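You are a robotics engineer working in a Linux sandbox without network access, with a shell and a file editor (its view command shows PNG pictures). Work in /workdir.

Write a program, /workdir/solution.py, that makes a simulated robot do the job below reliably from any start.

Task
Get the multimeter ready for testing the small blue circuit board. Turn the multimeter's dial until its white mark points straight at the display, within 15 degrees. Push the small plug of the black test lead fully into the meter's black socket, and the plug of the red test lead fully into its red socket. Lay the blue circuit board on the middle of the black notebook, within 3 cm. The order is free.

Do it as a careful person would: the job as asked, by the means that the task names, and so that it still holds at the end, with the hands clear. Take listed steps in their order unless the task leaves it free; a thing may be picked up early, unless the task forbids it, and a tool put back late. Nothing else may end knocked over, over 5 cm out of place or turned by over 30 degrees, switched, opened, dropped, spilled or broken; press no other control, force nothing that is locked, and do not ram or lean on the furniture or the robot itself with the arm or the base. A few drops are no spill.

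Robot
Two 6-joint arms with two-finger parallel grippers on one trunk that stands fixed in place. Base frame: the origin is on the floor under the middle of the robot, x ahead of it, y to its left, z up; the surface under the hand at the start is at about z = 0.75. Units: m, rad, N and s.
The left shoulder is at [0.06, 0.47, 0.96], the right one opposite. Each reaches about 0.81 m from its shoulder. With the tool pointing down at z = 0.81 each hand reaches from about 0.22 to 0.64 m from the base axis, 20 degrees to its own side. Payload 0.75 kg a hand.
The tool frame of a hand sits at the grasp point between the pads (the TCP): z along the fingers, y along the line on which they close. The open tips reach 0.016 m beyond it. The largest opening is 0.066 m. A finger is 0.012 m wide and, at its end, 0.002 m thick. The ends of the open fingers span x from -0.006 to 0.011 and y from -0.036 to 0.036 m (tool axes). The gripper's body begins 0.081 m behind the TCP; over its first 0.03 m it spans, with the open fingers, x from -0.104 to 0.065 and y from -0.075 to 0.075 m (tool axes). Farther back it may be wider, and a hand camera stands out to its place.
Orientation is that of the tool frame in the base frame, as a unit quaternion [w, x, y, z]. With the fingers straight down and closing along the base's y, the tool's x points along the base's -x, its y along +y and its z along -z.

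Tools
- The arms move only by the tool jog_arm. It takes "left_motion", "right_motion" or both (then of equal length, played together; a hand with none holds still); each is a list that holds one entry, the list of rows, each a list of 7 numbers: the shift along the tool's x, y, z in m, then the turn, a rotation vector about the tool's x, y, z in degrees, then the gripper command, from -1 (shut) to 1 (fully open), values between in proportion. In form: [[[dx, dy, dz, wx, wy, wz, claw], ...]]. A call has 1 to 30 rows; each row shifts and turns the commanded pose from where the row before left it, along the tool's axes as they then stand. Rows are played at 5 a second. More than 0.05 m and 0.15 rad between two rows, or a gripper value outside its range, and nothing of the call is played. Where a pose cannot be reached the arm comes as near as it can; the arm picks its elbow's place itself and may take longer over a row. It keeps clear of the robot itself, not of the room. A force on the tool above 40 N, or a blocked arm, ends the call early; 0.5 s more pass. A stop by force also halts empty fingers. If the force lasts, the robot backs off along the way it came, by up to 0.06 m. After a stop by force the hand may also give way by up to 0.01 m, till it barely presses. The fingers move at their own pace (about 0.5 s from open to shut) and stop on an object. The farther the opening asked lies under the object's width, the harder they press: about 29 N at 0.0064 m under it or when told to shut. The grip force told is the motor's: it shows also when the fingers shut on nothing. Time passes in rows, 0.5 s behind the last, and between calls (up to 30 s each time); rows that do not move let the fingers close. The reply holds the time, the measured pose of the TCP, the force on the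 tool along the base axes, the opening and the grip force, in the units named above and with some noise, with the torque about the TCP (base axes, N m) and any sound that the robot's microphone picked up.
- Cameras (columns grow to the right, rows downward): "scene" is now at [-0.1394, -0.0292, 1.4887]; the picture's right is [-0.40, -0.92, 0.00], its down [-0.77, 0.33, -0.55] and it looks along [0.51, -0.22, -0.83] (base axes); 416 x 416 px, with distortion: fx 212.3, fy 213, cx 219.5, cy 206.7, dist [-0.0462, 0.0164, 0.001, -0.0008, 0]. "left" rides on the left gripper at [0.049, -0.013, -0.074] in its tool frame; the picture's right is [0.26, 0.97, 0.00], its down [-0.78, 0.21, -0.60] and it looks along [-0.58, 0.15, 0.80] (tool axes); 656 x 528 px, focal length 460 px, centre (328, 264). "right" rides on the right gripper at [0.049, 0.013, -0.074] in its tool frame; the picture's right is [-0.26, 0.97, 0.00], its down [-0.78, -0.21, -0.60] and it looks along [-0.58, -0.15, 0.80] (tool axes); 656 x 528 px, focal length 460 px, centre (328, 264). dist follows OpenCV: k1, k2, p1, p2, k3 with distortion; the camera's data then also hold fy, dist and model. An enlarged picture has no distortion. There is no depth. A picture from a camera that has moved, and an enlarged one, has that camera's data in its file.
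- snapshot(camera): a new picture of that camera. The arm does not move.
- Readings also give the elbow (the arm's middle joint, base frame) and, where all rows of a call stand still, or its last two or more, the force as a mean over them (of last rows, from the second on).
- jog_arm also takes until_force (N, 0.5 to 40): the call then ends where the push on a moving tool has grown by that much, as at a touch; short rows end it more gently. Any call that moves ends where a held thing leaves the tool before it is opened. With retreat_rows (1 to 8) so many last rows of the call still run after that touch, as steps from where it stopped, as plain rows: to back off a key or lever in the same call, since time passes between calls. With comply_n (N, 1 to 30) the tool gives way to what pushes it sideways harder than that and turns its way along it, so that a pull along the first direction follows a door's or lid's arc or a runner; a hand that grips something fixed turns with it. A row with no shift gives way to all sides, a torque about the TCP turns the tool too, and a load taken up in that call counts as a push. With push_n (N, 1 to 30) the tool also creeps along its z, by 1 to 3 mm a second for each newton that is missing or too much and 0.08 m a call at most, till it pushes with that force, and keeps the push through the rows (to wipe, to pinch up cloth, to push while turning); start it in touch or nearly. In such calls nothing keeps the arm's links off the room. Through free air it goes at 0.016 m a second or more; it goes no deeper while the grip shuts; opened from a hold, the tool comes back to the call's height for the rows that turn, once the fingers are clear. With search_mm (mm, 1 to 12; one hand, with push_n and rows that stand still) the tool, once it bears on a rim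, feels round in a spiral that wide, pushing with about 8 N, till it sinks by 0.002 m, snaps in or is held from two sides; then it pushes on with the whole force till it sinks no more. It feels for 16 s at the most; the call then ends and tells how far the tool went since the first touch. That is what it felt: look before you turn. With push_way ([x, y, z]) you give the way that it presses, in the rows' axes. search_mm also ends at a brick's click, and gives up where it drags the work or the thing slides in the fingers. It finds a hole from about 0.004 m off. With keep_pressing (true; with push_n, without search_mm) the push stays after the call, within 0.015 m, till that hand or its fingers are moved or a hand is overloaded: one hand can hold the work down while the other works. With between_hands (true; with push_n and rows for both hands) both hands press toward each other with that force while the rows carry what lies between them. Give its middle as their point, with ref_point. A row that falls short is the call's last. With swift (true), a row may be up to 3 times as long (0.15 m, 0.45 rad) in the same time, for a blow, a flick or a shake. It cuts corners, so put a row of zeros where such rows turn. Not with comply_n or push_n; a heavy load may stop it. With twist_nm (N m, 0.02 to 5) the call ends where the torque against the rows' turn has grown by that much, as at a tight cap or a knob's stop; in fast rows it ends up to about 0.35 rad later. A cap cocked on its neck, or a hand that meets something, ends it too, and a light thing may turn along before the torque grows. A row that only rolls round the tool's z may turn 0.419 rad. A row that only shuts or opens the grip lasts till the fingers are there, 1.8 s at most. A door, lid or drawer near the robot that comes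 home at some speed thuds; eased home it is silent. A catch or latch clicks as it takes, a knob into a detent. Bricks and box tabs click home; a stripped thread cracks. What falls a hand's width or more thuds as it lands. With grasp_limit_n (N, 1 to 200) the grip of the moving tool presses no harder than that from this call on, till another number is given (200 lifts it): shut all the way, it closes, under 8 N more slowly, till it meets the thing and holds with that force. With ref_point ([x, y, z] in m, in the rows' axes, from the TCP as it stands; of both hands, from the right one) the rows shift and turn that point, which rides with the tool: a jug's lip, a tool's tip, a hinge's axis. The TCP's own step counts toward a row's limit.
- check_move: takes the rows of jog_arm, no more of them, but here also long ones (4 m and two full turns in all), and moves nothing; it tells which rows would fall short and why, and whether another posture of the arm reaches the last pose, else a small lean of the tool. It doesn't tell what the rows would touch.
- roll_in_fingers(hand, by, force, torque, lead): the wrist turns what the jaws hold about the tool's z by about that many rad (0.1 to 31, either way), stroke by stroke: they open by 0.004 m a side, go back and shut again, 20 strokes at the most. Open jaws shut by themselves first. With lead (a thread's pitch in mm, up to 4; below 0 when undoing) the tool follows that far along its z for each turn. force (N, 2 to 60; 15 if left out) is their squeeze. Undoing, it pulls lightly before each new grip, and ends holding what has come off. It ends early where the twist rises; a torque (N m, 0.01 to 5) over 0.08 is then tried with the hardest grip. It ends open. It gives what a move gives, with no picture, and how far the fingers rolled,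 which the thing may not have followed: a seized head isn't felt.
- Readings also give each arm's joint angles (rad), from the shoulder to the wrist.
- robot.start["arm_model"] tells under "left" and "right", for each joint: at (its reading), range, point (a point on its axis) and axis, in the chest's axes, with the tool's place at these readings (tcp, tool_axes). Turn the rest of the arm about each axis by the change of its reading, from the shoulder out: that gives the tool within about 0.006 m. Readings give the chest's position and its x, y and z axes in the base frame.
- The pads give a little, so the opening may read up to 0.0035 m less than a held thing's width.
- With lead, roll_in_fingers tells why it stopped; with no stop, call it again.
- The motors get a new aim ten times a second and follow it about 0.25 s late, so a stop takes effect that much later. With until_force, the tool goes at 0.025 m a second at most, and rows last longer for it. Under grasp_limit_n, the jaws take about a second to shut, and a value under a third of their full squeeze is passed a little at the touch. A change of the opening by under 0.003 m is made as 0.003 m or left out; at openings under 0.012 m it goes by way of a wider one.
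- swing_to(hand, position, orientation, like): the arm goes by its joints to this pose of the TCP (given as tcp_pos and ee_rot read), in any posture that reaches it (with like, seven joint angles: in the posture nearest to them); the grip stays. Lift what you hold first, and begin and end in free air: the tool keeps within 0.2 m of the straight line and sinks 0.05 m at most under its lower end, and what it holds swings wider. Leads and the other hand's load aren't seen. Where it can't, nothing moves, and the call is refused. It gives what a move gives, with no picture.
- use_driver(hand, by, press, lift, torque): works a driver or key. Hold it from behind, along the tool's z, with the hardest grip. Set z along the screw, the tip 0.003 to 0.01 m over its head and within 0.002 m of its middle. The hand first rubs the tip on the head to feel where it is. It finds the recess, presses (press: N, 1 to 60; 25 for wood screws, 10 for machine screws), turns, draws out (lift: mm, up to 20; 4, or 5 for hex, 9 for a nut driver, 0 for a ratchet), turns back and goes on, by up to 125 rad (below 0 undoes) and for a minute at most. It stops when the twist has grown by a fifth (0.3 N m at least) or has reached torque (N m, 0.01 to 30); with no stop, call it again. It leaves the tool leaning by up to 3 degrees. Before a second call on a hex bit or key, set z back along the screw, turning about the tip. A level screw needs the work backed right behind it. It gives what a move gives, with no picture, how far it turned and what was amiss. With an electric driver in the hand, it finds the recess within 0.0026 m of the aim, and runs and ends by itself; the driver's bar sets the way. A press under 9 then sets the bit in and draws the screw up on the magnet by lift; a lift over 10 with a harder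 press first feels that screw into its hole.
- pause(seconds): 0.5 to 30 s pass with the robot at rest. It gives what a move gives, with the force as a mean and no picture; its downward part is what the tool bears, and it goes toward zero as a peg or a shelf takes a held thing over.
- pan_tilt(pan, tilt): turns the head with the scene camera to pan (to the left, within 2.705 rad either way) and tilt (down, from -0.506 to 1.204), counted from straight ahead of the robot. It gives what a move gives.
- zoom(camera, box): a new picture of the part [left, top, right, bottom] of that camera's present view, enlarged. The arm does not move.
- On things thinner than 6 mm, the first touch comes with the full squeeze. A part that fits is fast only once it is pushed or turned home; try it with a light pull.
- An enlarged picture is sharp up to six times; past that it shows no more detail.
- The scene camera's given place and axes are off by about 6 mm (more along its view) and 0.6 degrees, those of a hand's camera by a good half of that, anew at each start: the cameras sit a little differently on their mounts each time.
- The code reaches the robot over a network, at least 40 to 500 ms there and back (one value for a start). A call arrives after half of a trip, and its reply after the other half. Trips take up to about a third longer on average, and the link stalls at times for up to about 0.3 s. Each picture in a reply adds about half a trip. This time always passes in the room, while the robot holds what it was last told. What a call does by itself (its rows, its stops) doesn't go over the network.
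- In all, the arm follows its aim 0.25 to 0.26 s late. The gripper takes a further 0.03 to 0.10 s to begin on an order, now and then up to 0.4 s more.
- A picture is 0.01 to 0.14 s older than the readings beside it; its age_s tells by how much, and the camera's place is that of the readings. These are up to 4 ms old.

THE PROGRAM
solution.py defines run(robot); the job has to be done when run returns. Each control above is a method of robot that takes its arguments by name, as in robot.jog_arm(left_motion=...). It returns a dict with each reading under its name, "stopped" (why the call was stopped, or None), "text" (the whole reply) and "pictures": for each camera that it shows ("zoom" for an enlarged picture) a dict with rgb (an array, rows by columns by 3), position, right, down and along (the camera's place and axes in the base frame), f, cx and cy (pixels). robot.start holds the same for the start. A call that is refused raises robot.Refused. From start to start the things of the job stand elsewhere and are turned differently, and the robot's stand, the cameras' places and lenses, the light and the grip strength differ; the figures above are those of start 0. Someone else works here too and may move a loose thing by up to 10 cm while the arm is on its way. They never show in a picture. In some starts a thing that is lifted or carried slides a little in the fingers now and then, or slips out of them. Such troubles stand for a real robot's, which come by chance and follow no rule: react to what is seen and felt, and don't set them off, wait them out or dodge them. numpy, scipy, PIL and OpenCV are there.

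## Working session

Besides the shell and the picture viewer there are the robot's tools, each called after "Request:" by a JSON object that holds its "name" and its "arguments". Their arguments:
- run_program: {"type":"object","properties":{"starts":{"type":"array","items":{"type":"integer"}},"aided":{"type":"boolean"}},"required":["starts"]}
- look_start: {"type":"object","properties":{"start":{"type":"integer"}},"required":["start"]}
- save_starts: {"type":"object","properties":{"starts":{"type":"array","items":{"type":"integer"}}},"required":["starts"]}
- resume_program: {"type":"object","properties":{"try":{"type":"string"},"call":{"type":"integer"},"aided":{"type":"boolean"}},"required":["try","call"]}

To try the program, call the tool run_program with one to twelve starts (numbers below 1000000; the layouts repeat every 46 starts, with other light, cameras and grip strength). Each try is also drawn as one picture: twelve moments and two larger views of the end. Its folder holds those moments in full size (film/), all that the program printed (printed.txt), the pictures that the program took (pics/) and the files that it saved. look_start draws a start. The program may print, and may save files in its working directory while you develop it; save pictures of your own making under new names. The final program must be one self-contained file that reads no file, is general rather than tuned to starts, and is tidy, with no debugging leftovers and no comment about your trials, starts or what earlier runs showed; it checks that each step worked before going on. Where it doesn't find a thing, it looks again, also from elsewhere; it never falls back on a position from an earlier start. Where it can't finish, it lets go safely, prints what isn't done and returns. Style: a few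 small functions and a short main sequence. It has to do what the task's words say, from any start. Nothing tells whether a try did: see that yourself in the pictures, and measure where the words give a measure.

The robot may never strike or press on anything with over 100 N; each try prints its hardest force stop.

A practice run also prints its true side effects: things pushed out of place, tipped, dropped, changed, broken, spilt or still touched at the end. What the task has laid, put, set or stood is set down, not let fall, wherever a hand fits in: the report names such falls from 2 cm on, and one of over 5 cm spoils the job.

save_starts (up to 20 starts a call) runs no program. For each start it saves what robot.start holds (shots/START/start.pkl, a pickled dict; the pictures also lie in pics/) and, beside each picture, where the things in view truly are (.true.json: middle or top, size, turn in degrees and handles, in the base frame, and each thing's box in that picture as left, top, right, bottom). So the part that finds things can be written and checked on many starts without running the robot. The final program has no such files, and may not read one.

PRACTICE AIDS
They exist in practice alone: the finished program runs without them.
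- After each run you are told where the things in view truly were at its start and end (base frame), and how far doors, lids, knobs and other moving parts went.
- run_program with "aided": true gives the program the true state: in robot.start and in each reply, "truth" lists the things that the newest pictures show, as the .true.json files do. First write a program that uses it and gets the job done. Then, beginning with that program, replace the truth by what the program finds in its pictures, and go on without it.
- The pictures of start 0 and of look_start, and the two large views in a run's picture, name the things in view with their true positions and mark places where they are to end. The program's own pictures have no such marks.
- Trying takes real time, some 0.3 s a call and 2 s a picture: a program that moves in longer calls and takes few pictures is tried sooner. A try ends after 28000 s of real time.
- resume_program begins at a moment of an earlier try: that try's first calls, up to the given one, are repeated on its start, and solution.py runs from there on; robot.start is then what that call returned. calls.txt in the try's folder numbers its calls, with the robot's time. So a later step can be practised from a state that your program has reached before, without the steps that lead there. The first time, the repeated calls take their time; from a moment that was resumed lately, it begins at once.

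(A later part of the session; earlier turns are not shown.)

Request:
{"name": "run_program", "arguments": {"starts": [10,0], "aided": true}}

```text
start 10: the program ran to its end; ended at 96 s after 45 calls; force stops 0; side effects: none; picture: runs/023_start10/film.png
truly, at the start (base frame, m): range dial middle [0.432, -0.008, 0.78], turned to 45.0 degrees (shut 0.0, open 270.0); multimeter middle [0.428, -0.008, 0.763], turned 91.0 degrees; salvaged circuit board middle [0.356, -0.157, 0.754], turned -37.0 degrees; notebook middle [0.647, -0.083, 0.756], turned -91.0 degrees; test probe middle [0.342, -0.26, 0.755], turned -89.0 degrees; spare circuit board middle [0.42, -0.24, 0.754], turned -90.0 degrees; test lead middle [0.315, 0.203, 0.754]; test probe middle [0.398, 0.19, 0.755], turned -90.0 degrees; test lead middle [0.248, 0.033, 0.73]; small battery middle [0.529, 0.138, 0.759], turned -78.0 degrees; small battery middle [0.511, 0.196, 0.759], turned -87.0 degrees; case screw middle [0.552, 0.058, 0.756], turned 50.0 degrees; small battery middle [0.545, 0.195, 0.759], turned -91.0 degrees; case screw middle [0.566, 0.047, 0.756], turned -50.0 degrees; battery tray middle [0.56, 0.17, 0.758], turned -88.0 degrees; small battery middle [0.574, 0.139, 0.759], turned -98.0 degrees
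truly, at the end (base frame, m): range dial middle [0.432, -0.008, 0.78], turned to 45.0 degrees (shut 0.0, open 270.0); test lead plug middle [0.324, 0.019, 0.757], turned -52.0 degrees; multimeter middle [0.428, -0.008, 0.763], turned 91.0 degrees; salvaged circuit board middle [0.644, -0.083, 0.767], turned -56.0 degrees; notebook middle [0.647, -0.083, 0.756], turned -91.0 degrees; test probe middle [0.342, -0.26, 0.755], turned -88.0 degrees; test lead middle [0.315, 0.203, 0.754]; steel parts dish middle [0.35, -0.48, 0.771], turned -90.0 degrees; spare circuit board middle [0.42, -0.24, 0.754], turned -90.0 degrees; test probe middle [0.398, 0.19, 0.755], turned -90.0 degrees; ruler middle [0.476, -0.36, 0.751], turned -90.0 degrees; small battery middle [0.511, 0.196, 0.759], turned -87.0 degrees; glass fuse middle [0.542, -0.302, 0.757], turned -98.0 degrees; test lead middle [0.247, 0.033, 0.729]; small battery middle [0.545, 0.195, 0.759], turned -91.0 degrees; blown fuse middle [0.582, -0.304, 0.757], turned -88.0 degrees
truly, parts that move: range dial turns from 0 (shut) to 270 (open) degrees: 45 at the start, 45 to 45 on the way, 45 at the end
board 0.63 [ 354.  -145.5  750. ] yaw 150.0 z [0. 0. 1.] notebook [643. -66. 750.] yaw 88.0 z [0. 0. 1.]
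see board 0.75 [ 352.6 -150.4  750. ] yaw -34.0 z [0. 0. 1.]
grip 0.14082802259823834 [ 356.3 -145.   767.5] yaw -124.0 z [ 0.145  0.215 -0.966] 0.042
see board 0.67 [ 354. -149.  750.] yaw -34.0 z [0. 0. 1.]
board down None [ 359.1 -142.1  768.7] yaw -124.4 z [ 0.148  0.22  -0.964] [ 1.3  1.3 12.6] [-0.08, 0.74, 0.1] 0.0541 0.5 []
board shut None [ 356.6 -139.9  768.6] yaw -124.2 z [ 0.148  0.221 -0.964] [ 0.3  3.4 11.1] [-0.2, 0.64, -0.03] 0.0408 32.8 []
board lifted None [ 359.4 -142.   799.7] yaw -124.4 z [ 0.153  0.226 -0.962] [ 0.5  1.6 -9.2] [0.14, -0.26, 0.01] 0.0408 33.4 []
place 39 [640.7 -71.5 780.3] yaw -145.5 z [ 0.519  0.356 -0.777] 0.011020889009151214
board over None [640.4 -68.6 811.5] yaw -145.2 z [ 0.52   0.362 -0.774] [-25.4 -16.2   3.6] [0.26, -0.27, -0.01] 0.0408 32.8 []
board laid None [643.1 -67.  784.7] yaw -146.1 z [ 0.525  0.368 -0.767] [-10.2  -5.5   7.6] [0.26, -0.06, -0.08] 0.0408 33.0 []
board 0.81 [657. -69. 750.] yaw 130.0 z [0. 0. 1.] notebook [643. -66. 750.] yaw 88.0 z [0. 0. 1.]

start 0: the program ran to its end; ended at 38 s after 15 calls; force stops 0; side effects: none; picture: runs/023_start0/film.png
truly, at the start (base frame, m): range dial middle [0.349, -0.048, 0.78], turned to 45.0 degrees (shut 0.0, open 270.0); multimeter middle [0.353, -0.048, 0.763], turned -95.0 degrees; salvaged circuit board middle [0.3, -0.166, 0.754], turned -109.0 degrees; notebook middle [0.59, -0.138, 0.756], turned -90.0 degrees; test probe middle [0.348, 0.19, 0.755], turned -90.0 degrees; small battery middle [0.479, 0.138, 0.759], turned -78.0 degrees; case screw middle [0.502, 0.057, 0.756], turned 50.0 degrees; case screw middle [0.516, 0.047, 0.756], turned -50.0 degrees; power resistor middle [0.486, -0.408, 0.758], turned -84.0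 degrees; test lead middle [0.27, -0.082, 0.753]; ruler middle [0.426, -0.36, 0.751], turned -90.0 degrees; small battery middle [0.461, 0.196, 0.759], turned -87.0 degrees; test lead middle [0.244, 0.162, 0.743]; case screw middle [0.529, 0.056, 0.756], turned 5.0 degrees; screw tray middle [0.525, 0.05, 0.756], turned -94.0 degrees; small battery middle [0.524, 0.139, 0.759], turned -98.0 degrees
truly, at the end (base frame, m): range dial middle [0.349, -0.048, 0.78], turned to 45.0 degrees (shut 0.0, open 270.0); test lead plug middle [0.332, -0.259, 0.757], turned 128.0 degrees; multimeter middle [0.353, -0.048, 0.763], turned -95.0 degrees; test lead plug middle [0.207, 0.025, 0.757], turned -1.0 degrees; salvaged circuit board middle [0.3, -0.166, 0.754], turned -109.0 degrees; notebook middle [0.59, -0.138, 0.756], turned -90.0 degrees; test lead middle [0.27, -0.082, 0.753]; spare circuit board middle [0.37, -0.24, 0.754], turned -90.0 degrees; test probe middle [0.292, -0.26, 0.755], turned -90.0 degrees; case screw middle [0.502, 0.057, 0.756], turned 50.0 degrees; case screw middle [0.516, 0.047, 0.756], turned -50.0 degrees; screw tray middle [0.525, 0.05, 0.756], turned -94.0 degrees; case screw middle [0.529, 0.056, 0.756], turned 5.0 degrees; case screw middle [0.543, 0.044, 0.756], turned -10.0 degrees; small battery middle [0.479, 0.138, 0.759], turned -78.0 degrees; glass fuse middle [0.492, -0.303, 0.757], turned -98.0 degrees
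truly, parts that move: range dial turns from 0 (shut) to 270 (open) degrees: 45 at the start, 45 to 45 on the way, 45 at the end
TROUBLE the multimeter moved while it was measured
board 0.78 [ 315.  -175.5  750. ] yaw 70.0 z [0. 0. 1.] notebook [ 607. -150.  750.] yaw 88.0 z [0. 0. 1.]
```

```bash
cd /workdir && cat mk.sh && wc -l dev/*.py && cat dev/geo.py dev/dbg.py
```

```text
#!/bin/bash
cd /workdir/dev; cat geo.py dbg.py meter.py shape.py plug.py arm.py bench.py dial.py board.py "$@" > ../solution.py; python3 -m py_compile ../solution.py
  243 dev/arm.py
   93 dev/arm0.py
  163 dev/arm1.py
  199 dev/arm2.py
   34 dev/base.py
  114 dev/bench.py
   85 dev/board.py
   16 dev/dbg.py
   43 dev/dial.py
   22 dev/e10.py
   15 dev/e11.py
   43 dev/e12.py
   16 dev/e13.py
    6 dev/e14.py
   28 dev/e2.py
   24 dev/e3.py
   32 dev/e4.py
   83 dev/e5.py
   31 dev/e6.py
   25 dev/e7.py
   15 dev/e8.py
   23 dev/e9.py
  116 dev/geo.py
   23 dev/kin.py
  145 dev/meter.py
   19 dev/off.py
   58 dev/plug.py
   46 dev/plug0.py
   91 dev/shape.py
   28 dev/xlib.py
 1879 total
from itertools import product

import cv2
import numpy as np
from scipy.ndimage import gaussian_filter1d
from scipy.optimize import least_squares
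from scipy.spatial.transform import Rotation

MM = 0.001
DESK = 0.75
UP = np.array([0.0, 0.0, 1.0])
PLATE_EDGE, PLATE_TOP = 0.18, 0.83


class Trouble(Exception):
    """A step went wrong and may be tried again."""


def frame(origin=(0, 0, 0), axes=np.eye(3)):
    pose = np.eye(4)
    pose[:3, :3], pose[:3, 3] = axes, origin
    return pose


def turn(axis, degrees):
    return frame(axes=Rotation.from_euler(axis, degrees, degrees=True).as_matrix())


def level(origin, yaw=0.0):
    return frame(origin) @ turn("z", yaw)


def heading(pose):
    return np.degrees(np.arctan2(pose[1, 0], pose[0, 0]))


def inverse(pose):
    return np.linalg.inv(pose)


def apply(pose, points):
    return np.asarray(points, float) @ pose[:3, :3].T + pose[:3, 3]


def nudged(pose, step):
    """The pose shifted by step[:3] and turned by step[3:], in its own axes."""
    return pose @ frame(step[:3], Rotation.from_rotvec(step[3:]).as_matrix())


def step_to(pose, goal):
    change = inverse(pose) @ goal
    return np.r_[change[:3, 3], Rotation.from_matrix(change[:3, :3]).as_rotvec()]


def wrap(degrees):
    return (degrees + 180) % 360 - 180


def norm(vector):
    return np.linalg.norm(vector, axis=-1)


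def grid(*spans):
    return np.reshape(np.meshgrid(*[np.linspace(*span) for span in spans]), (len(spans), -1)).T


def raised(pose, height):
    return frame(height * UP) @ pose


def downward(yaw, tilt=0.0):
    """Tool axes with the fingers down, the camera facing along yaw, the tips tilted forward."""
    return turn("z", yaw) @ turn("y", 180 - tilt)


class View:
    """A picture with its camera."""

    def __init__(self, picture, shift=0.0):
        axes = np.column_stack([picture["right"], picture["down"], picture["along"]])
        self.pose = frame(picture["position"] + shift, Rotation.from_matrix(axes).as_matrix())
        self.rgb = np.asarray(picture["rgb"], np.float32)
        self.f, self.centre = picture["f"], np.array([picture["cx"], picture["cy"]])
        self.size = np.array(self.rgb.shape[1::-1])

    def project(self, points):
        local = apply(inverse(self.pose), points)
        return self.centre + self.f * local[..., :2] / np.maximum(local[..., 2:], MM)

    def on_plane(self, pixels, plane):
        """Where the rays through these pixels meet a frame's plane z = 0, in that frame."""
        camera = inverse(plane) @ self.pose
        flat = (np.asarray(pixels) - self.centre) / self.f
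        rays = np.concatenate([flat, np.ones_like(flat[..., :1])], -1) @ camera[:3, :3].T
        return camera[:3, 3] - rays * camera[2, 3] / rays[..., 2:]

    def plan(self, plane, half, pitch, hiders=()):
        """The plane z = 0 of a frame as seen from straight above, and where it is in view."""
        xs, ys = (np.arange(-round(h / pitch), round(h / pitch) + 1) * pitch for h in half)
        points = apply(plane, np.dstack([*np.meshgrid(xs, -ys), np.zeros((len(ys), len(xs)))]))
        pixels = self.project(points).astype(np.float32)
        blur = 0.4 * self.f * pitch / norm(plane[:3, 3] - self.pose[:3, 3])
        source = cv2.GaussianBlur(self.rgb, (0, 0), max(blur, 0.3))
        image = cv2.remap(source, pixels, None, cv2.INTER_LINEAR, borderMode=cv2.BORDER_REPLICATE)
        free = np.ones(self.size[::-1], np.uint8)
        for part in hiders:
            cv2.fillConvexPoly(free, cv2.convexHull(np.int32(self.project(part))), 0)
        rays = self.pose[:3, 3] - points
        past_plate = points[..., 0] + rays[..., 0] * (PLATE_TOP - points[..., 2]) / rays[..., 2] > PLATE_EDGE
        return image, (cv2.remap(free, pixels, None, cv2.INTER_NEAREST) > 0) & past_plate


def plan_point(image, pixels, pitch):
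    """Plan pixels (column, row) as points of the plan's frame."""
    flat = (np.asarray(pixels, float) - (np.array(image.shape[1::-1]) - 1) / 2) * [pitch, -pitch]
    return np.concatenate([flat, np.zeros_like(flat[..., :1])], -1)


def trace(*words):
    print(*words)


def show(pose):
    return f"{np.round(pose[:3, 3] * 1e3, 1)} yaw {heading(pose):.1f} z {np.round(pose[:3, 2], 3)}"


def draw(view, pose, parts, hiders=(), image=None, colour=(0, 255, 0)):
    image = np.ascontiguousarray(np.clip(view.rgb, 0, 255).astype(np.uint8)) if image is None else image
    points, normals = outline(view, pose, parts, hiders)
    for p in view.project(apply(pose, points)):
        cv2.circle(image, np.int32(p * 8), 10, colour, -1, cv2.LINE_AA, 3)
    return image
```

```bash
cd /workdir && cat dev/meter.py dev/shape.py dev/plug.py
```

```text
FACE_Z = DESK + 26 * MM
FACE_HALF = (34 * MM, 68 * MM)
FACE_PITCH = 0.25 * MM
BAR_TOP = 11 * MM
SOCKETS = {"red": np.array([14.3, -34.75, 0.7]) * MM, "black": np.array([14.3, -49.0, 0.7]) * MM}
# What is printed on the meter: word, left, right, foot and top in tenths of a mm from the dial's axis.
WORDS = [("Corvitap", -226, -60, 598, 635), ("MX", 154, 226, 599, 634), ("CONT", -41, 42, 237, 259),
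         ("20V", -210, -140, 162, 189), ("200", 135, 189, 165, 187), ("2V", -271, -224, 16, 43),
         ("20k", 207, 259, 19, 41), ("OFF", -212, -135, -189, -161), ("DIODE", 135, 215, -185, -165),
         ("250", -279, -215, -344, -316), ("V", -205, -177, -344, -316), ("MAX", -168, -84, -344, -316),
         ("V", -50, -20, -351, -319), ("DIGITAL", -246, -120, -431, -409), ("COM", -55, 36, -486, -459),
         ("MULTIMETER", -288, -76, -469, -446), ("2000", -281, -211, -506, -484), ("COUNT", -200, -84, -506, -484)]


def arc(x, y, radius, first=0, last=360):
    angles = np.radians(np.linspace(first, last, 40))
    return np.column_stack([x + radius * np.cos(angles), y + radius * np.sin(angles)])


def meter_sketch(half, pitch):
    """A drawing of the meter's face from straight above, in grey."""
    image = np.full((2001, 2001), 160, np.uint8)

    def line(points, grey=200, width=0.75):
        pixels = [np.int32(np.round(np.multiply(points, [10, -10]) + 1000))]
        cv2.polylines(image, pixels, False, grey, round(width * 10)) if width else cv2.fillPoly(image, pixels, grey)

    def box(left, low, right, high):
        return [(left, low), (right, low), (right, high), (left, high), (left, low)]

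    line(box(-34, -59, 34, 67), 62, 0)
    line(box(-25, 37.1, 25, 57.4), 160, 0)
    line(box(-30, -25.8, 30, 30.8))
    line([(20.4, -33.5), (26, -33.5), (26, -47.3), (20.4, -47.3)])
    for first, last in [(121, 193), (77, 103), (-13, 59), (-58, -32)]:
        line(arc(0, 0, 20.1, first, last), 170, 0.6)
    for angle in range(-45, 226, 45):
        line([arc(0, 0, radius, angle)[0] for radius in (17.6, 19.4)], 200, 1.0)
    for x, y, radius, grey in [(14.3, -34.75, 5.2, 100), (14.3, -34.75, 2.2, 10), (14.3, -49, 2.2, 10)]:
        line(arc(x, y, radius), grey, 0)
    for word, left, right, low, high in WORDS:
        text = cv2.putText(np.zeros((200, 1200), np.uint8), word, (20, 150), cv2.FONT_HERSHEY_SIMPLEX, 4, 150, 19)
        x, y, width, height = cv2.boundingRect(text)
        place = image[1000 - high:1000 - low, 1000 + left:1000 + right]
        place += cv2.resize(text[y:y + height, x:x + width], place.shape[::-1], interpolation=cv2.INTER_AREA)
    above = View(dict(rgb=np.dstack([image] * 3), position=UP, right=[1, 0, 0], down=[0, -1, 0], along=-UP,
                      f=10000, cx=1000, cy=1000))
    return above.plan(np.eye(4), half, pitch)[0]


def detail(image, pitch, size):
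    """Log brightness without what is wider than size."""
    grey = np.log(image.mean(-1) + 25)
    return grey - cv2.GaussianBlur(grey, (0, 0), size / pitch)


def subpixel_peak(scores):
    _, top, _, (x, y) = cv2.minMaxLoc(scores)
    if not (0 < x < scores.shape[1] - 1 and 0 < y < scores.shape[0] - 1):
        return 0.0, np.zeros(2)
    cuts = np.array([scores[y, x - 1:x + 2], scores[y - 1:y + 2, x]])
    bend = np.minimum(cuts[:, 0] - 2 * cuts[:, 1] + cuts[:, 2], -1e-6)
    return top, [x, y] + (cuts[:, 0] - cuts[:, 2]) / (2 * bend) - (len(scores) - 1) / 2


class Face:
    """The meter's face as a pattern of patches by which its pose is found in a picture."""

    PATCH = 16

    def __init__(self):
        self.pattern = detail(meter_sketch(FACE_HALF, FACE_PITCH), FACE_PITCH, 2 * MM)
        spots = plan_point(self.pattern, np.dstack(np.indices(self.pattern.shape)[::-1]), FACE_PITCH) / MM
        mask = (norm(spots) > 20) & (abs(spots[..., 0]) < 30.5) & (abs(spots[..., 1] - 4) < 58)
        corners = cv2.goodFeaturesToTrack(self.pattern, 120, 0.02, 12, mask=np.uint8(mask), blockSize=13)
        self.corners = np.int32(corners[:, 0])

    def matches(self, view, pose, reach):
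        """Points of the face and the pixels at which the view shows them."""
        pad = round(reach / FACE_PITCH) + self.PATCH
        image, seen = view.plan(pose, np.add(FACE_HALF, pad * FACE_PITCH), FACE_PITCH)
        now = detail(image, FACE_PITCH, 2 * MM)
        pairs = []
        for corner in self.corners:
            x, y = corner
            patch = cv2.getRectSubPix(self.pattern, (2 * self.PATCH + 1,) * 2, (float(x), float(y)))
            window = now[y:y + 2 * pad + 1, x:x + 2 * pad + 1]
            score, shift = subpixel_peak(cv2.matchTemplate(window, patch, cv2.TM_CCOEFF_NORMED))
            if score > 0.62 and seen[int(y + pad + shift[1]), int(x + pad + shift[0])]:
                pairs.append([corner, corner + shift])
        points = plan_point(self.pattern, np.reshape(pairs, (-1, 2, 2)), FACE_PITCH)
        return points[:, 0], view.project(apply(pose, points[:, 1]))

    def track(self, view, pose, reaches=(6 * MM, 3 * MM, 1.5 * MM, 1 * MM)):
        """The face's pose in the view, from a guess, and the number of patches that agree."""
        guess, agree = pose, 0
        for reach in reaches:
            points, pixels = self.matches(view, pose, reach)
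            if len(points) < 5:
                return guess, 0
            scale = norm(pose[:3, 3] - view.pose[:3, 3]) / view.f

            def misses(step):
                moved = nudged(pose, step)
                prior = step_to(guess, moved) / [0.1, 0.1, 0.1, 0.3, 0.3, 0.3]
                return np.r_[(view.project(apply(moved, points)) - pixels).ravel() * scale / (reach / 6), prior]

            fit = least_squares(misses, np.zeros(6), loss="cauchy", x_scale=[1, 1, 1, 20, 20, 20])
            pose = nudged(pose, fit.x)
            agree = np.sum(norm(view.project(apply(pose, points)) - pixels) * scale < 0.35 * MM)
        return pose, agree


def spot_meter(view, guess, reach, yaws, heights=(0,)):
    """Score and pose of the best likeness of the meter's face within reach of a guess."""
    def features(image):
        return np.tanh(4 * detail(cv2.GaussianBlur(image, (0, 0), 0.8), MM, 3 * MM))

    template, found = features(meter_sketch((0.05, 0.08), MM))[15:-15, 18:-18], []
    template -= template.mean()
    energy = np.sum(template ** 2)
    for plane in (raised(guess, height) for height in heights):
        image, seen = view.plan(plane, (reach + 0.075,) * 2, MM)
        image = features(image) * seen
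        for yaw in yaws:
            matrix = cv2.getRotationMatrix2D((np.array(image.shape) - 1) / 2, -float(yaw), 1)
            turned = cv2.warpAffine(image, matrix, image.shape)
            spread = cv2.boxFilter(turned ** 2, -1, template.shape[::-1], normalize=False)[65:-65, 32:-32]
            scores = cv2.matchTemplate(turned, template, cv2.TM_CCORR) / np.sqrt((spread + 0.1 * energy) * energy)
            _, score, _, pixel = cv2.minMaxLoc(scores)
            found.append((score, plane @ turn("z", yaw) @ frame(plan_point(scores, pixel, MM))))
    return max(found, key=lambda entry: entry[0])


def mark_direction(view, meter):
    """The yaw of the dial's white mark in the meter's frame, or None where it does not show."""
    yaws = np.arange(360)
    spots = grid((9 * MM, 14.5 * MM, 12), (-2 * MM, 2 * MM, 3), (BAR_TOP, BAR_TOP, 1))
    pixels = np.float32([view.project(apply(meter @ turn("z", yaw), spots)) for yaw in yaws])
    shade = cv2.remap(np.log(view.rgb.min(-1) + 25), pixels, None, cv2.INTER_LINEAR).reshape(-1, 3, 12)
    stripe = np.percentile(shade[:, 1] - np.maximum(shade[:, 0], shade[:, 2]), 25, axis=1)
    stripe = gaussian_filter1d(stripe, 2, mode="wrap")
    trace("mark", np.argmax(stripe), round(stripe.max(), 2))
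    return np.argmax(stripe) if stripe.max() > 0.15 else None


def ring(radius, level, axis=2, lift=0.0):
    """A circle round the z axis (or, raised by lift, round the x axis), given in mm."""
    x, y = arc(0, 0, radius, 0, 351).T
    points = [x, y, 0 * x + level] if axis == 2 else [0 * x + level, x, y + lift]
    return np.column_stack(points) * MM


def finger_parts(width):
    """The two fingers as convex point sets in the tool's frame."""
    half = width / MM / 2 + 1
    slices = [(-2.3, 7.9, 2.0, 16), (-11.0, 17.9, 18.0, -29)]
    finger = np.array([[x, half + y, z] for front, back, thick, z in slices
                       for x in (front, back) for y in (0, thick)]) * MM
    return [finger * [1, -1, 1], finger]


def hull_of(view, points):
    pixels = view.project(points)
    order = cv2.convexHull(np.float32(pixels), returnPoints=False).ravel()
    return np.r_[order, order[0]], pixels


def covered(view, parts, pixels, margin=0.0):
    """Which pixels lie within the outline of one of the convex parts."""
    inside = np.zeros(pixels.shape[:-1], bool)
    for part in parts:
        order, corners = hull_of(view, part)
        edges = np.diff(corners[order], axis=0)
        normals = edges[:, ::-1] * [1, -1] / (norm(edges)[:, None] + 1e-9)
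        inside |= (pixels @ normals.T - np.sum(corners[order[:-1]] * normals, 1)).max(-1) < margin
    return inside


def outline(view, pose, parts, hiders=(), count=60):
    """Points of a body that form its outline in a view, and the outward normals there."""
    placed = [apply(pose, part) for part in parts]
    points, normals = [], []
    for k, part in enumerate(parts):
        order, corners = hull_of(view, placed[k])
        edges = np.diff(corners[order], axis=0)
        lengths = np.r_[0, np.cumsum(norm(edges))]
        stations = (np.arange(count) + 0.5) / count * lengths[-1]
        edge = edges[np.searchsorted(lengths, stations) - 1]
        on = np.column_stack([np.interp(stations, lengths, column) for column in part[order].T])
        pixels = view.project(apply(pose, on))
        free = ~covered(view, placed[:k] + placed[k + 1:], pixels, 1) & ~covered(view, hiders, pixels, 3)
        free &= ((pixels > 2) & (pixels < view.size - 3)).all(1)
        points.append(on[free])
        normals.append((edge[:, ::-1] * [1, -1] / norm(edge)[:, None])[free])
    return np.vstack(points), np.vstack(normals)


def edges_near(shade, pixels, normals, reach):
    """How far along each normal the shade falls off most steeply, and by how much."""
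    along = np.linspace(-reach, reach, 41)
    spots = np.float32(pixels[:, None] + normals[:, None] * along[:, None])
    profile = cv2.remap(shade, spots, None, cv2.INTER_LINEAR, borderMode=cv2.BORDER_REPLICATE)
    fall = -gaussian_filter1d(profile, 1.5, order=1, mode="nearest") * 3.8
    peak = np.argmax(fall * np.exp(-0.5 * (along / reach) ** 2), 1).clip(1, 39)
    low, top, high = (fall[range(len(peak)), peak + k] for k in (-1, 0, 1))
    fine = np.clip((low - high) / (2 * np.minimum(low - 2 * top + high, -1e-6)), -1, 1)
    return along[peak] + fine * reach / 20, np.clip(top, 0, None)


def fit_outline(view, shade, guess, parts, spread, reaches, hiders=()):
    """Moves a body from its guessed pose, by about `spread` at most, till its outline lies on the
    edges of `shade` (1 on the body, 0 off it). Gives the pose and the share of outline that fits."""
    pose = guess
    scale = view.f / norm(apply(guess, parts[0][0]) - view.pose[:3, 3])
    for reach in np.multiply(reaches, scale):
        points, normals = outline(view, pose, parts, hiders)
        if len(points) < 10:
            return guess, 0.0
        pixels = view.project(apply(pose, points))
        smooth = cv2.GaussianBlur(shade, (0, 0), max(0.6, reach / 20))
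        shifts, strength = edges_near(smooth, pixels, normals, max(reach, 5))
        weight = np.clip(strength / 0.25 - 0.3, 0, 1)

        def off(step):
            return np.sum((view.project(apply(nudged(pose, step), points)) - pixels) * normals, 1) - shifts

        def misses(step):
            soft = np.arcsinh(off(step) / (reach / 8)) * weight
            return np.r_[soft, step_to(guess, nudged(pose, step)) / spread]

        step = least_squares(misses, np.zeros(6), x_scale=np.array(spread), max_nfev=15).x
        fits = np.mean((abs(off(step)) < max(0.25 * MM * scale, 1.2)) * weight)
        pose = nudged(pose, step)
    return pose, fits


def block(length, width, height):
    return grid((-length / 2, length / 2, 2), (-width / 2, width / 2, 2), (0, height, 2)) * MM


PLUG = [np.vstack([ring(4.5, 0), ring(4.5, 14.55), ring(4.1, 14.95)]),
        np.vstack([ring(3.87, 2, 0, 10.5), ring(3.53, 12.1, 0, 10.5), ring(2.33, 18.1, 0, 10.5)])]
BOARD = [block(42, 32, 2)]
NOTEBOOK = [block(155, 210, 13)]
COVER = DESK + 13 * MM
STANCES = [np.eye(4), frame([0, 0, 4.5 * MM]) @ turn("x", 90), frame([0, 0, 4.5 * MM]) @ turn("x", -90)]


def shade_of(rgb, colour):
    """1 where a picture has the colour, 0 where it has not."""
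    red, green, blue = np.moveaxis(cv2.GaussianBlur(rgb, (0, 0), 0.6) + 12, -1, 0)
    redness = np.clip(((red - green) / (red + green) - 0.13) / 0.2, 0, 1)
    blueness = np.clip(((blue - red) / (blue + red) - 0.05) / 0.15, 0, 1) * np.clip((blue - green) / 15, 0, 1)
    brightness = red / np.percentile(red, 85)
    return {"red": redness, "blue": blueness,
            "black": np.clip((0.62 - brightness) / 0.3, 0, 1) * (1 - redness),
            "dark": np.clip((0.85 - brightness) / 0.3, 0, 1) * (1 - redness) * (1 - blueness)}[colour]


def spot_body(view, colour, guess, parts, turns, reach, pitch, hiders=()):
    """Score and pose of the best likeness of a body's silhouette within reach of a guess."""
    plane = frame(guess[:3, 3])
    shadows = [[view.on_plane(view.project(apply(guess @ turned, part)), plane)[:, :2] for part in parts]
               for turned in turns]
    side = int(max(abs(shadow).max() for shadow in sum(shadows, [])) / pitch) + 6
    image, seen = view.plan(plane, (reach + side * pitch,) * 2, pitch, hiders)
    shade = np.where(seen, shade_of(image, colour), 0.4).astype(np.float32)
    found = []
    for turned, shadow in zip(turns, shadows):
        mask = np.zeros((2 * side + 1,) * 2, np.uint8)
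        for points in shadow:
            cv2.fillConvexPoly(mask, cv2.convexHull(np.int32((points * [1, -1] / pitch + side) * 16)), 1, shift=4)
        rim = cv2.dilate(mask, cv2.getStructuringElement(cv2.MORPH_ELLIPSE, (11, 11))) - mask
        scores = cv2.matchTemplate(shade, np.float32(mask / mask.sum() - rim / rim.sum()), cv2.TM_CCORR)
        _, score, _, pixel = cv2.minMaxLoc(scores)
        found.append((score, frame(plan_point(scores, pixel, pitch)) @ guess @ turned))
    return max(found, key=lambda entry: entry[0])


def yawed(step, last=360, stances=STANCES[:1]):
    return [turn("z", yaw) @ stance for yaw in range(0, last, step) for stance in stances]


def plug_likenesses(view, colour, hiders=()):
    """What looks like a plug in a wide view of the desk, as scores and poses."""
    plane = frame([0.34, 0, DESK + 8 * MM])
    image, seen = view.plan(plane, (0.2, 0.4), MM, hiders)
    shade = shade_of(image, colour) * seen
    blobs = cv2.GaussianBlur(shade, (0, 0), 3.5) - cv2.GaussianBlur(shade, (0, 0), 14)
    rows, columns = np.nonzero((blobs == cv2.dilate(blobs, np.ones((15, 15)))) & (blobs > 0.25))
    places = apply(plane, plan_point(image, np.column_stack([columns, rows]), MM)) - 8 * MM * UP
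    return [spot_body(view, colour, frame(place), PLUG, yawed(20), 12 * MM, 0.7 * MM, hiders) for place in places]
```

```bash
cd /workdir && cat dev/arm.py
```

```text
JOINTS = [0, 1, 3, 4, 5, 6]
OPENING = 66 * MM
REACH = 0.59
TIP = np.array([2.8, 0.0, 16.0]) * MM
WRIST = np.array([0.0, 0.0, -0.2])
WIGGLE = np.array([0, 0, 0, 0, 0, 0.025])
STIFFNESS = np.array([43, 265, 227, 10, 37, 10.4])
HAND = np.vstack([grid((-0.104, 0.065, 9), (-0.075, 0.075, 8), (-0.081, -0.16, 3)),
                  grid((0.03, 0.07, 3), (-0.03, 0.03, 3), (-0.058, 0, 1))])


def gap(points, blocks):
    """How near points come to any of the blocks (pose, half sizes); below zero inside one."""
    beyond = np.array([abs(apply(inverse(block), points)) - half for block, half in blocks])
    return np.min(norm(np.maximum(beyond, 0)) + np.minimum(beyond.max(-1), 0))


class Arm:
    """One arm. `aim` holds its commanded joint angles, `q` the measured ones; with `offsets`
    added these give `pose`, where the tool truly is."""

    def __init__(self, robot, name):
        self.robot, self.name = robot, name
        model = robot.start["arm_model"][name]
        chest = frame(robot.start["chest position"], np.transpose(robot.start["chest axes"]))
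        self.zero = np.array(model["at"])[JOINTS]
        self.limits = np.array(model["range"])[JOINTS]
        self.points = apply(chest, np.array(model["point"])[JOINTS])
        axes = np.array(model["axis"])[JOINTS] @ chest[:3, :3].T
        self.axes = axes / norm(axes)[:, None]
        self.tool = chest @ frame(model["tcp"], Rotation.from_matrix(np.transpose(model["tool_axes"])).as_matrix())
        self.shoulder, self.sense = self.points[1], np.sign(self.axes[0, 2])
        self.offsets, self.mount, self.calibrated = np.zeros(6), np.zeros(3), False
        self.leads = np.array([[-2.5, -31, -1, -0.5, -5, -5], [2.5, 9, 5, 0.5, -2, -2]]) * 0.001
        self.read(robot.start)
        self.aim, self.claw = self.q, 1.0
        self.lens = View(robot.start["pictures"][name])
        self.lens.pose = inverse(self.forward(self.q)[0]) @ self.lens.pose

    def read(self, reply):
        w, x, y, z = reply[self.name + "_ee_rot"]
        told = frame(reply[self.name + "_tcp_pos"], Rotation.from_quat([x, y, z, w]).as_matrix())
        q = np.array(reply[self.name + "_joint angles"])[JOINTS]
        pose, jacobian = self.forward(q)
        weights = np.array([4, 4, 4, 0.7, 0.7, 0.7])
        system = np.vstack([jacobian * weights[:, None], np.eye(6)])
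        self.q = q + np.linalg.lstsq(system, np.r_[step_to(pose, told) * weights, np.zeros(6)], rcond=None)[0]
        self.width = reply[self.name + "_width"]
        self.force = np.array(reply[self.name + "_ft_force"])
        self.reply = reply

    def forward(self, q):
        """The tool's pose at these joint angles, and the Jacobian in the tool's axes."""
        pose, axes, points = np.eye(4), [], []
        for axis, point, angle in zip(self.axes, self.points, q - self.zero):
            axes.append(pose[:3, :3] @ axis)
            points.append(apply(pose, point))
            rotation = cv2.Rodrigues(axis * angle)[0]
            pose = pose @ frame(point - rotation @ point, rotation)
        pose = pose @ self.tool
        shifts = np.cross(axes, pose[:3, 3] - points)
        return pose, np.hstack([shifts @ pose[:3, :3], np.array(axes) @ pose[:3, :3]]).T

    def pose_at(self, q):
        return self.forward(q + self.offsets)[0]

    @property
    def pose(self):
        return self.pose_at(self.q)

    @property
    def fingers(self):
        return [apply(self.pose, part) for part in finger_parts(self.width)]

    def bearing(self, point):
        out = point - self.shoulder
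        return np.degrees(np.arctan2(out[1], out[0]))

    def slack(self, pose):
        """How much farther out the wrist could be."""
        return REACH - norm(apply(pose, WRIST) - self.shoulder)

    def joints_for(self, goal, near=None):
        """Elbow-up joint readings for a pose, or None where it is out of reach."""
        if self.slack(goal) < -6 * MM:
            return None
        bearing = self.bearing(apply(goal, WRIST))
        q = np.radians([bearing * self.sense, 30, 70, 0, 75, wrap(bearing + 180 - heading(goal)) * self.sense])
        q = q if near is None else near + self.offsets
        for _ in range(30):
            pose, jacobian = self.forward(q)
            miss = step_to(pose, goal)
            if norm(miss) < 1e-5:
                q = q - self.offsets
                inside = (q > self.limits[:, 0] + 0.03) & (q < self.limits[:, 1] - 0.03)
                return q if inside.all() and q[4] > 0.25 else None
            q = q + np.clip(np.linalg.solve(jacobian, miss), -0.3, 0.3)
        return None

    def reaches(self, pose, blocks, room=0.012):
        return self.slack(pose) > 0 and self.clearance(pose, blocks) > room and self.joints_for(pose) is not None

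    def clearance(self, pose, blocks):
        """How near the hand's body and the forearm come to a block."""
        spread = grid((-0.04, 0.04, 2), (-0.04, 0.04, 2), (-0.04, 0, 1))
        forearm = np.linspace(apply(pose, WRIST), self.shoulder + 0.15 * UP, 12)[:, None] + spread
        return gap(np.vstack([apply(pose, HAND), *forearm]), blocks)

    def play(self, aims, **options):
        """Sends joint angles as rows of steps; a stop on force is trouble."""
        rows = []
        for aim in aims:
            step = step_to(self.forward(self.aim)[0], self.forward(aim)[0])
            rows.append([*step[:3].tolist(), *np.degrees(step[3:]).tolist(), float(self.claw)])
            self.aim = aim
        for first in range(0, len(rows), 30):
            self.read(self.robot.jog_arm(**{self.name + "_motion": [rows[first:first + 30]]}, **options))
            if self.reply["stopped"]:
                self.aim = self.q
                raise Trouble(f"the {self.name} arm was stopped: {self.reply['stopped']}")

    def path(self, start, goal):
        """Joint angles from those of start to a pose, straight as far as the joints allow."""
        end = self.joints_for(goal)
        if end is None:
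            raise Trouble(f"a place is out of the {self.name} arm's reach")
        path = []
        for q, place in zip(np.linspace(start, end, 11), np.linspace(self.pose_at(start), goal, 11)[:, :3, 3]):
            straight = self.joints_for(frame(place, self.pose_at(q)[:3, :3]), q)
            path.append(q if straight is None else straight)
        return path[1:]

    def follow(self, path, pace=1.0):
        """Runs along a path through free air and comes to rest."""
        path = np.vstack([self.aim, path + self.leads.mean(0)])
        poses = [self.forward(q)[0] for q in path]
        steps = np.array([step_to(a, b) for a, b in zip(poses, poses[1:])])
        lengths = np.max([norm(steps[:, :3]) / 0.035, norm(steps[:, 3:]) / 0.13,
                          abs(np.diff(path, axis=0)[:, :3]).max(1) / 0.07], 0)
        stations = np.r_[0, np.cumsum(lengths)] / pace
        rows = np.linspace(0, stations[-1], int(stations[-1]) + 2)[1:]
        aims = np.column_stack([np.interp(rows, stations, angles) for angles in path.T])
        self.play([*aims, path[-1], path[-1]])

    def lifted(self, pose, height):
        """A pose raised to a height at least, and drawn in as far as the reach needs."""
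        pose = raised(pose, max(height - pose[2, 3], 0))
        inward = self.shoulder - apply(pose, WRIST)
        return frame(inward / norm(inward) * max(-self.slack(pose), 0)) @ pose

    def travel(self, goal, blocks, pace=1.0):
        """Goes to a pose by the lowest way that keeps the hand and what it holds off the blocks."""
        below = np.vstack(finger_parts(self.width) + [TIP + [0, 0, 0.01]])
        for height in DESK + np.array([0.06, 0.09, 0.13, 0.2]):
            rise = self.path(self.q, self.lifted(self.pose, height))
            across = self.path(rise[-1], self.lifted(goal, height))
            poses = [self.pose_at(q) for q in across[:-1]]
            if min(min(self.clearance(pose, blocks), gap(apply(pose, below), blocks)) for pose in poses) > 12 * MM:
                break
        trace("  travel", self.name, round(height, 2), show(goal))
        self.follow(rise + across + self.path(across[-1], goal), pace)

    def glide(self, goal, stride=0.008):
        """A short exact move: each joint's command leads it by its friction. The last rows roll
        the tool to and fro, as the motors take no notice of a very small step."""
        end = self.joints_for(goal, self.q)
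        if end is None:
            raise Trouble(f"a place is out of the {self.name} arm's reach")
        before, change, jacobian = self.q, end - self.q, self.forward(self.q)[1]
        moving, side = abs(change) * norm(jacobian[:3].T).clip(0.05) > 0.25 * MM, (change > 0).astype(int)
        start = np.where(moving, self.q + self.leads[side, range(6)], self.aim)
        count = int(max(norm(jacobian[:3] @ change) / stride, norm(jacobian[3:] @ change) / 0.1)) + 2
        aims = np.linspace(start, start + change * moving, count)
        self.play([*aims, aims[-1] + WIGGLE, aims[-1]])
        moved = moving & ((self.q - before) * np.sign(change) > 0.002)
        self.leads[side[moved], moved] += 0.4 * ((self.aim - self.q)[moved] - self.leads[side[moved], moved])
        trace("   glide", np.round(change * 1e3, 1), np.round((apply(self.pose, TIP) - apply(goal, TIP)) * 1e3, 1), np.round((self.aim - self.q) * 1e3, 1))

    def settle(self, goal, tolerance=MM):
        for _ in range(4):
            if norm(apply(self.pose, TIP) - apply(goal, TIP)) < tolerance:
                break
            self.glide(goal)

    def grip(self, width, **options):
        self.claw = np.clip(2 * width / OPENING - 1, -1, 1)
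        self.play([self.aim] * 3, **options)

    def look(self, point=None, zoom=1.0):
        """A picture from the hand's camera, whole or enlarged round a point."""
        if point is None:
            picture = self.robot.snapshot(camera=self.name)["pictures"][self.name]
        else:
            half = self.lens.size / zoom / 2
            middle = self.lens.project(apply(inverse(self.pose), point) - self.mount)
            middle = np.clip(middle, half, self.lens.size - half)
            corners = np.int32([*(middle - half), *(middle + half)]).tolist()
            picture = self.robot.zoom(camera=self.name, box=corners)["pictures"]["zoom"]
        view = View(picture)
        view.pose = self.pose @ frame(self.mount) @ inverse(self.forward(self.q)[0]) @ view.pose
        return view

    def viewpoints(self, target, blocks, distance, slant=28):
        """Reachable poses that show a target beside the fingertips, the steepest first."""
        ray = turn("y", -slant)[:3, 2]
        found = []
        for lean, spin in product((-20, -5, 10, 25), (0, 55, -55, 110, -110)):
            axes = frame(target) @ downward(self.bearing(target), lean) @ turn("z", spin)
            for stretch in (1, 1.3):
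                pose = axes @ frame(-self.lens.pose[:3, 3] - ray * distance * stretch)
                if gap(apply(pose, np.vstack(finger_parts(OPENING))), blocks) > 0.03 and self.reaches(pose, blocks, 0.03):
                    found.append((axes[2, :3] @ ray + 0.001 * abs(spin), pose))
                    break
        return [pose for flatness, pose in sorted(found, key=lambda entry: entry[0]) if flatness < -0.5]

    def fit_mount(self, views):
        """Finds the camera's shift on its mount from the open fingertips in several pictures."""
        bright = np.log(np.max([view.rgb.mean(-1) for view in views], 0) + 25)
        tips = [np.vstack([part[:4], (part[:4] + part[4:]) / 2]) for part in finger_parts(OPENING)]
        roots = [np.vstack([0.55 * part[:4] + 0.45 * part[4:], part[4:]]) for part in finger_parts(OPENING)]
        fits = [fit_outline(self.lens, -bright, frame(start), tips, [0.01] * 3 + [0.001] * 3,
                            np.array([6, 4, 2, 1, 1]) * MM, roots)
                for start in np.array([[0, 0, 0], [0, -4, 0], [0, 4, 0], [-4, 0, 0], [4, 0, 0]]) * MM]
        self.mount = -max(fits, key=lambda fit: fit[1])[0][:3, 3]
        trace("mount", self.name, np.round(self.mount * 1e3, 1), np.round([f[1] for f in fits], 2))

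    def fit_offsets(self, sights, meter):
        """Fits the joints' offsets so that all sights (q, meter from the camera's mount) show one
        level meter near the given one. Gives that meter."""
        def misses(x):
            pose = meter @ level([*x[6:8], 0], np.degrees(x[8]))
            steps = [step_to(pose, self.forward(q + x[:6])[0] @ frame(self.mount) @ seen) for q, seen in sights]
            prior = x / [0.03, 0.01, 0.015, 0.05, 0.05, 0.05, 0.008, 0.008, 1]
            return np.r_[np.ravel(np.divide(steps, [0.7 * MM] * 3 + [0.006] * 3)), prior]

        fit = least_squares(misses, np.r_[self.offsets, np.zeros(3)], loss="soft_l1", f_scale=2, x_scale=0.01)
        trace("offsets", np.round(fit.x * 1e3, 1), np.round(abs(fit.fun[:-9]).reshape(-1, 6).max(1), 1))
        if abs(fit.fun).max() > 10:
            raise Trouble("the multimeter moved while it was measured")
        self.offsets = fit.x[:6]
        return meter @ level([*fit.x[6:8], 0], np.degrees(fit.x[8]))
```

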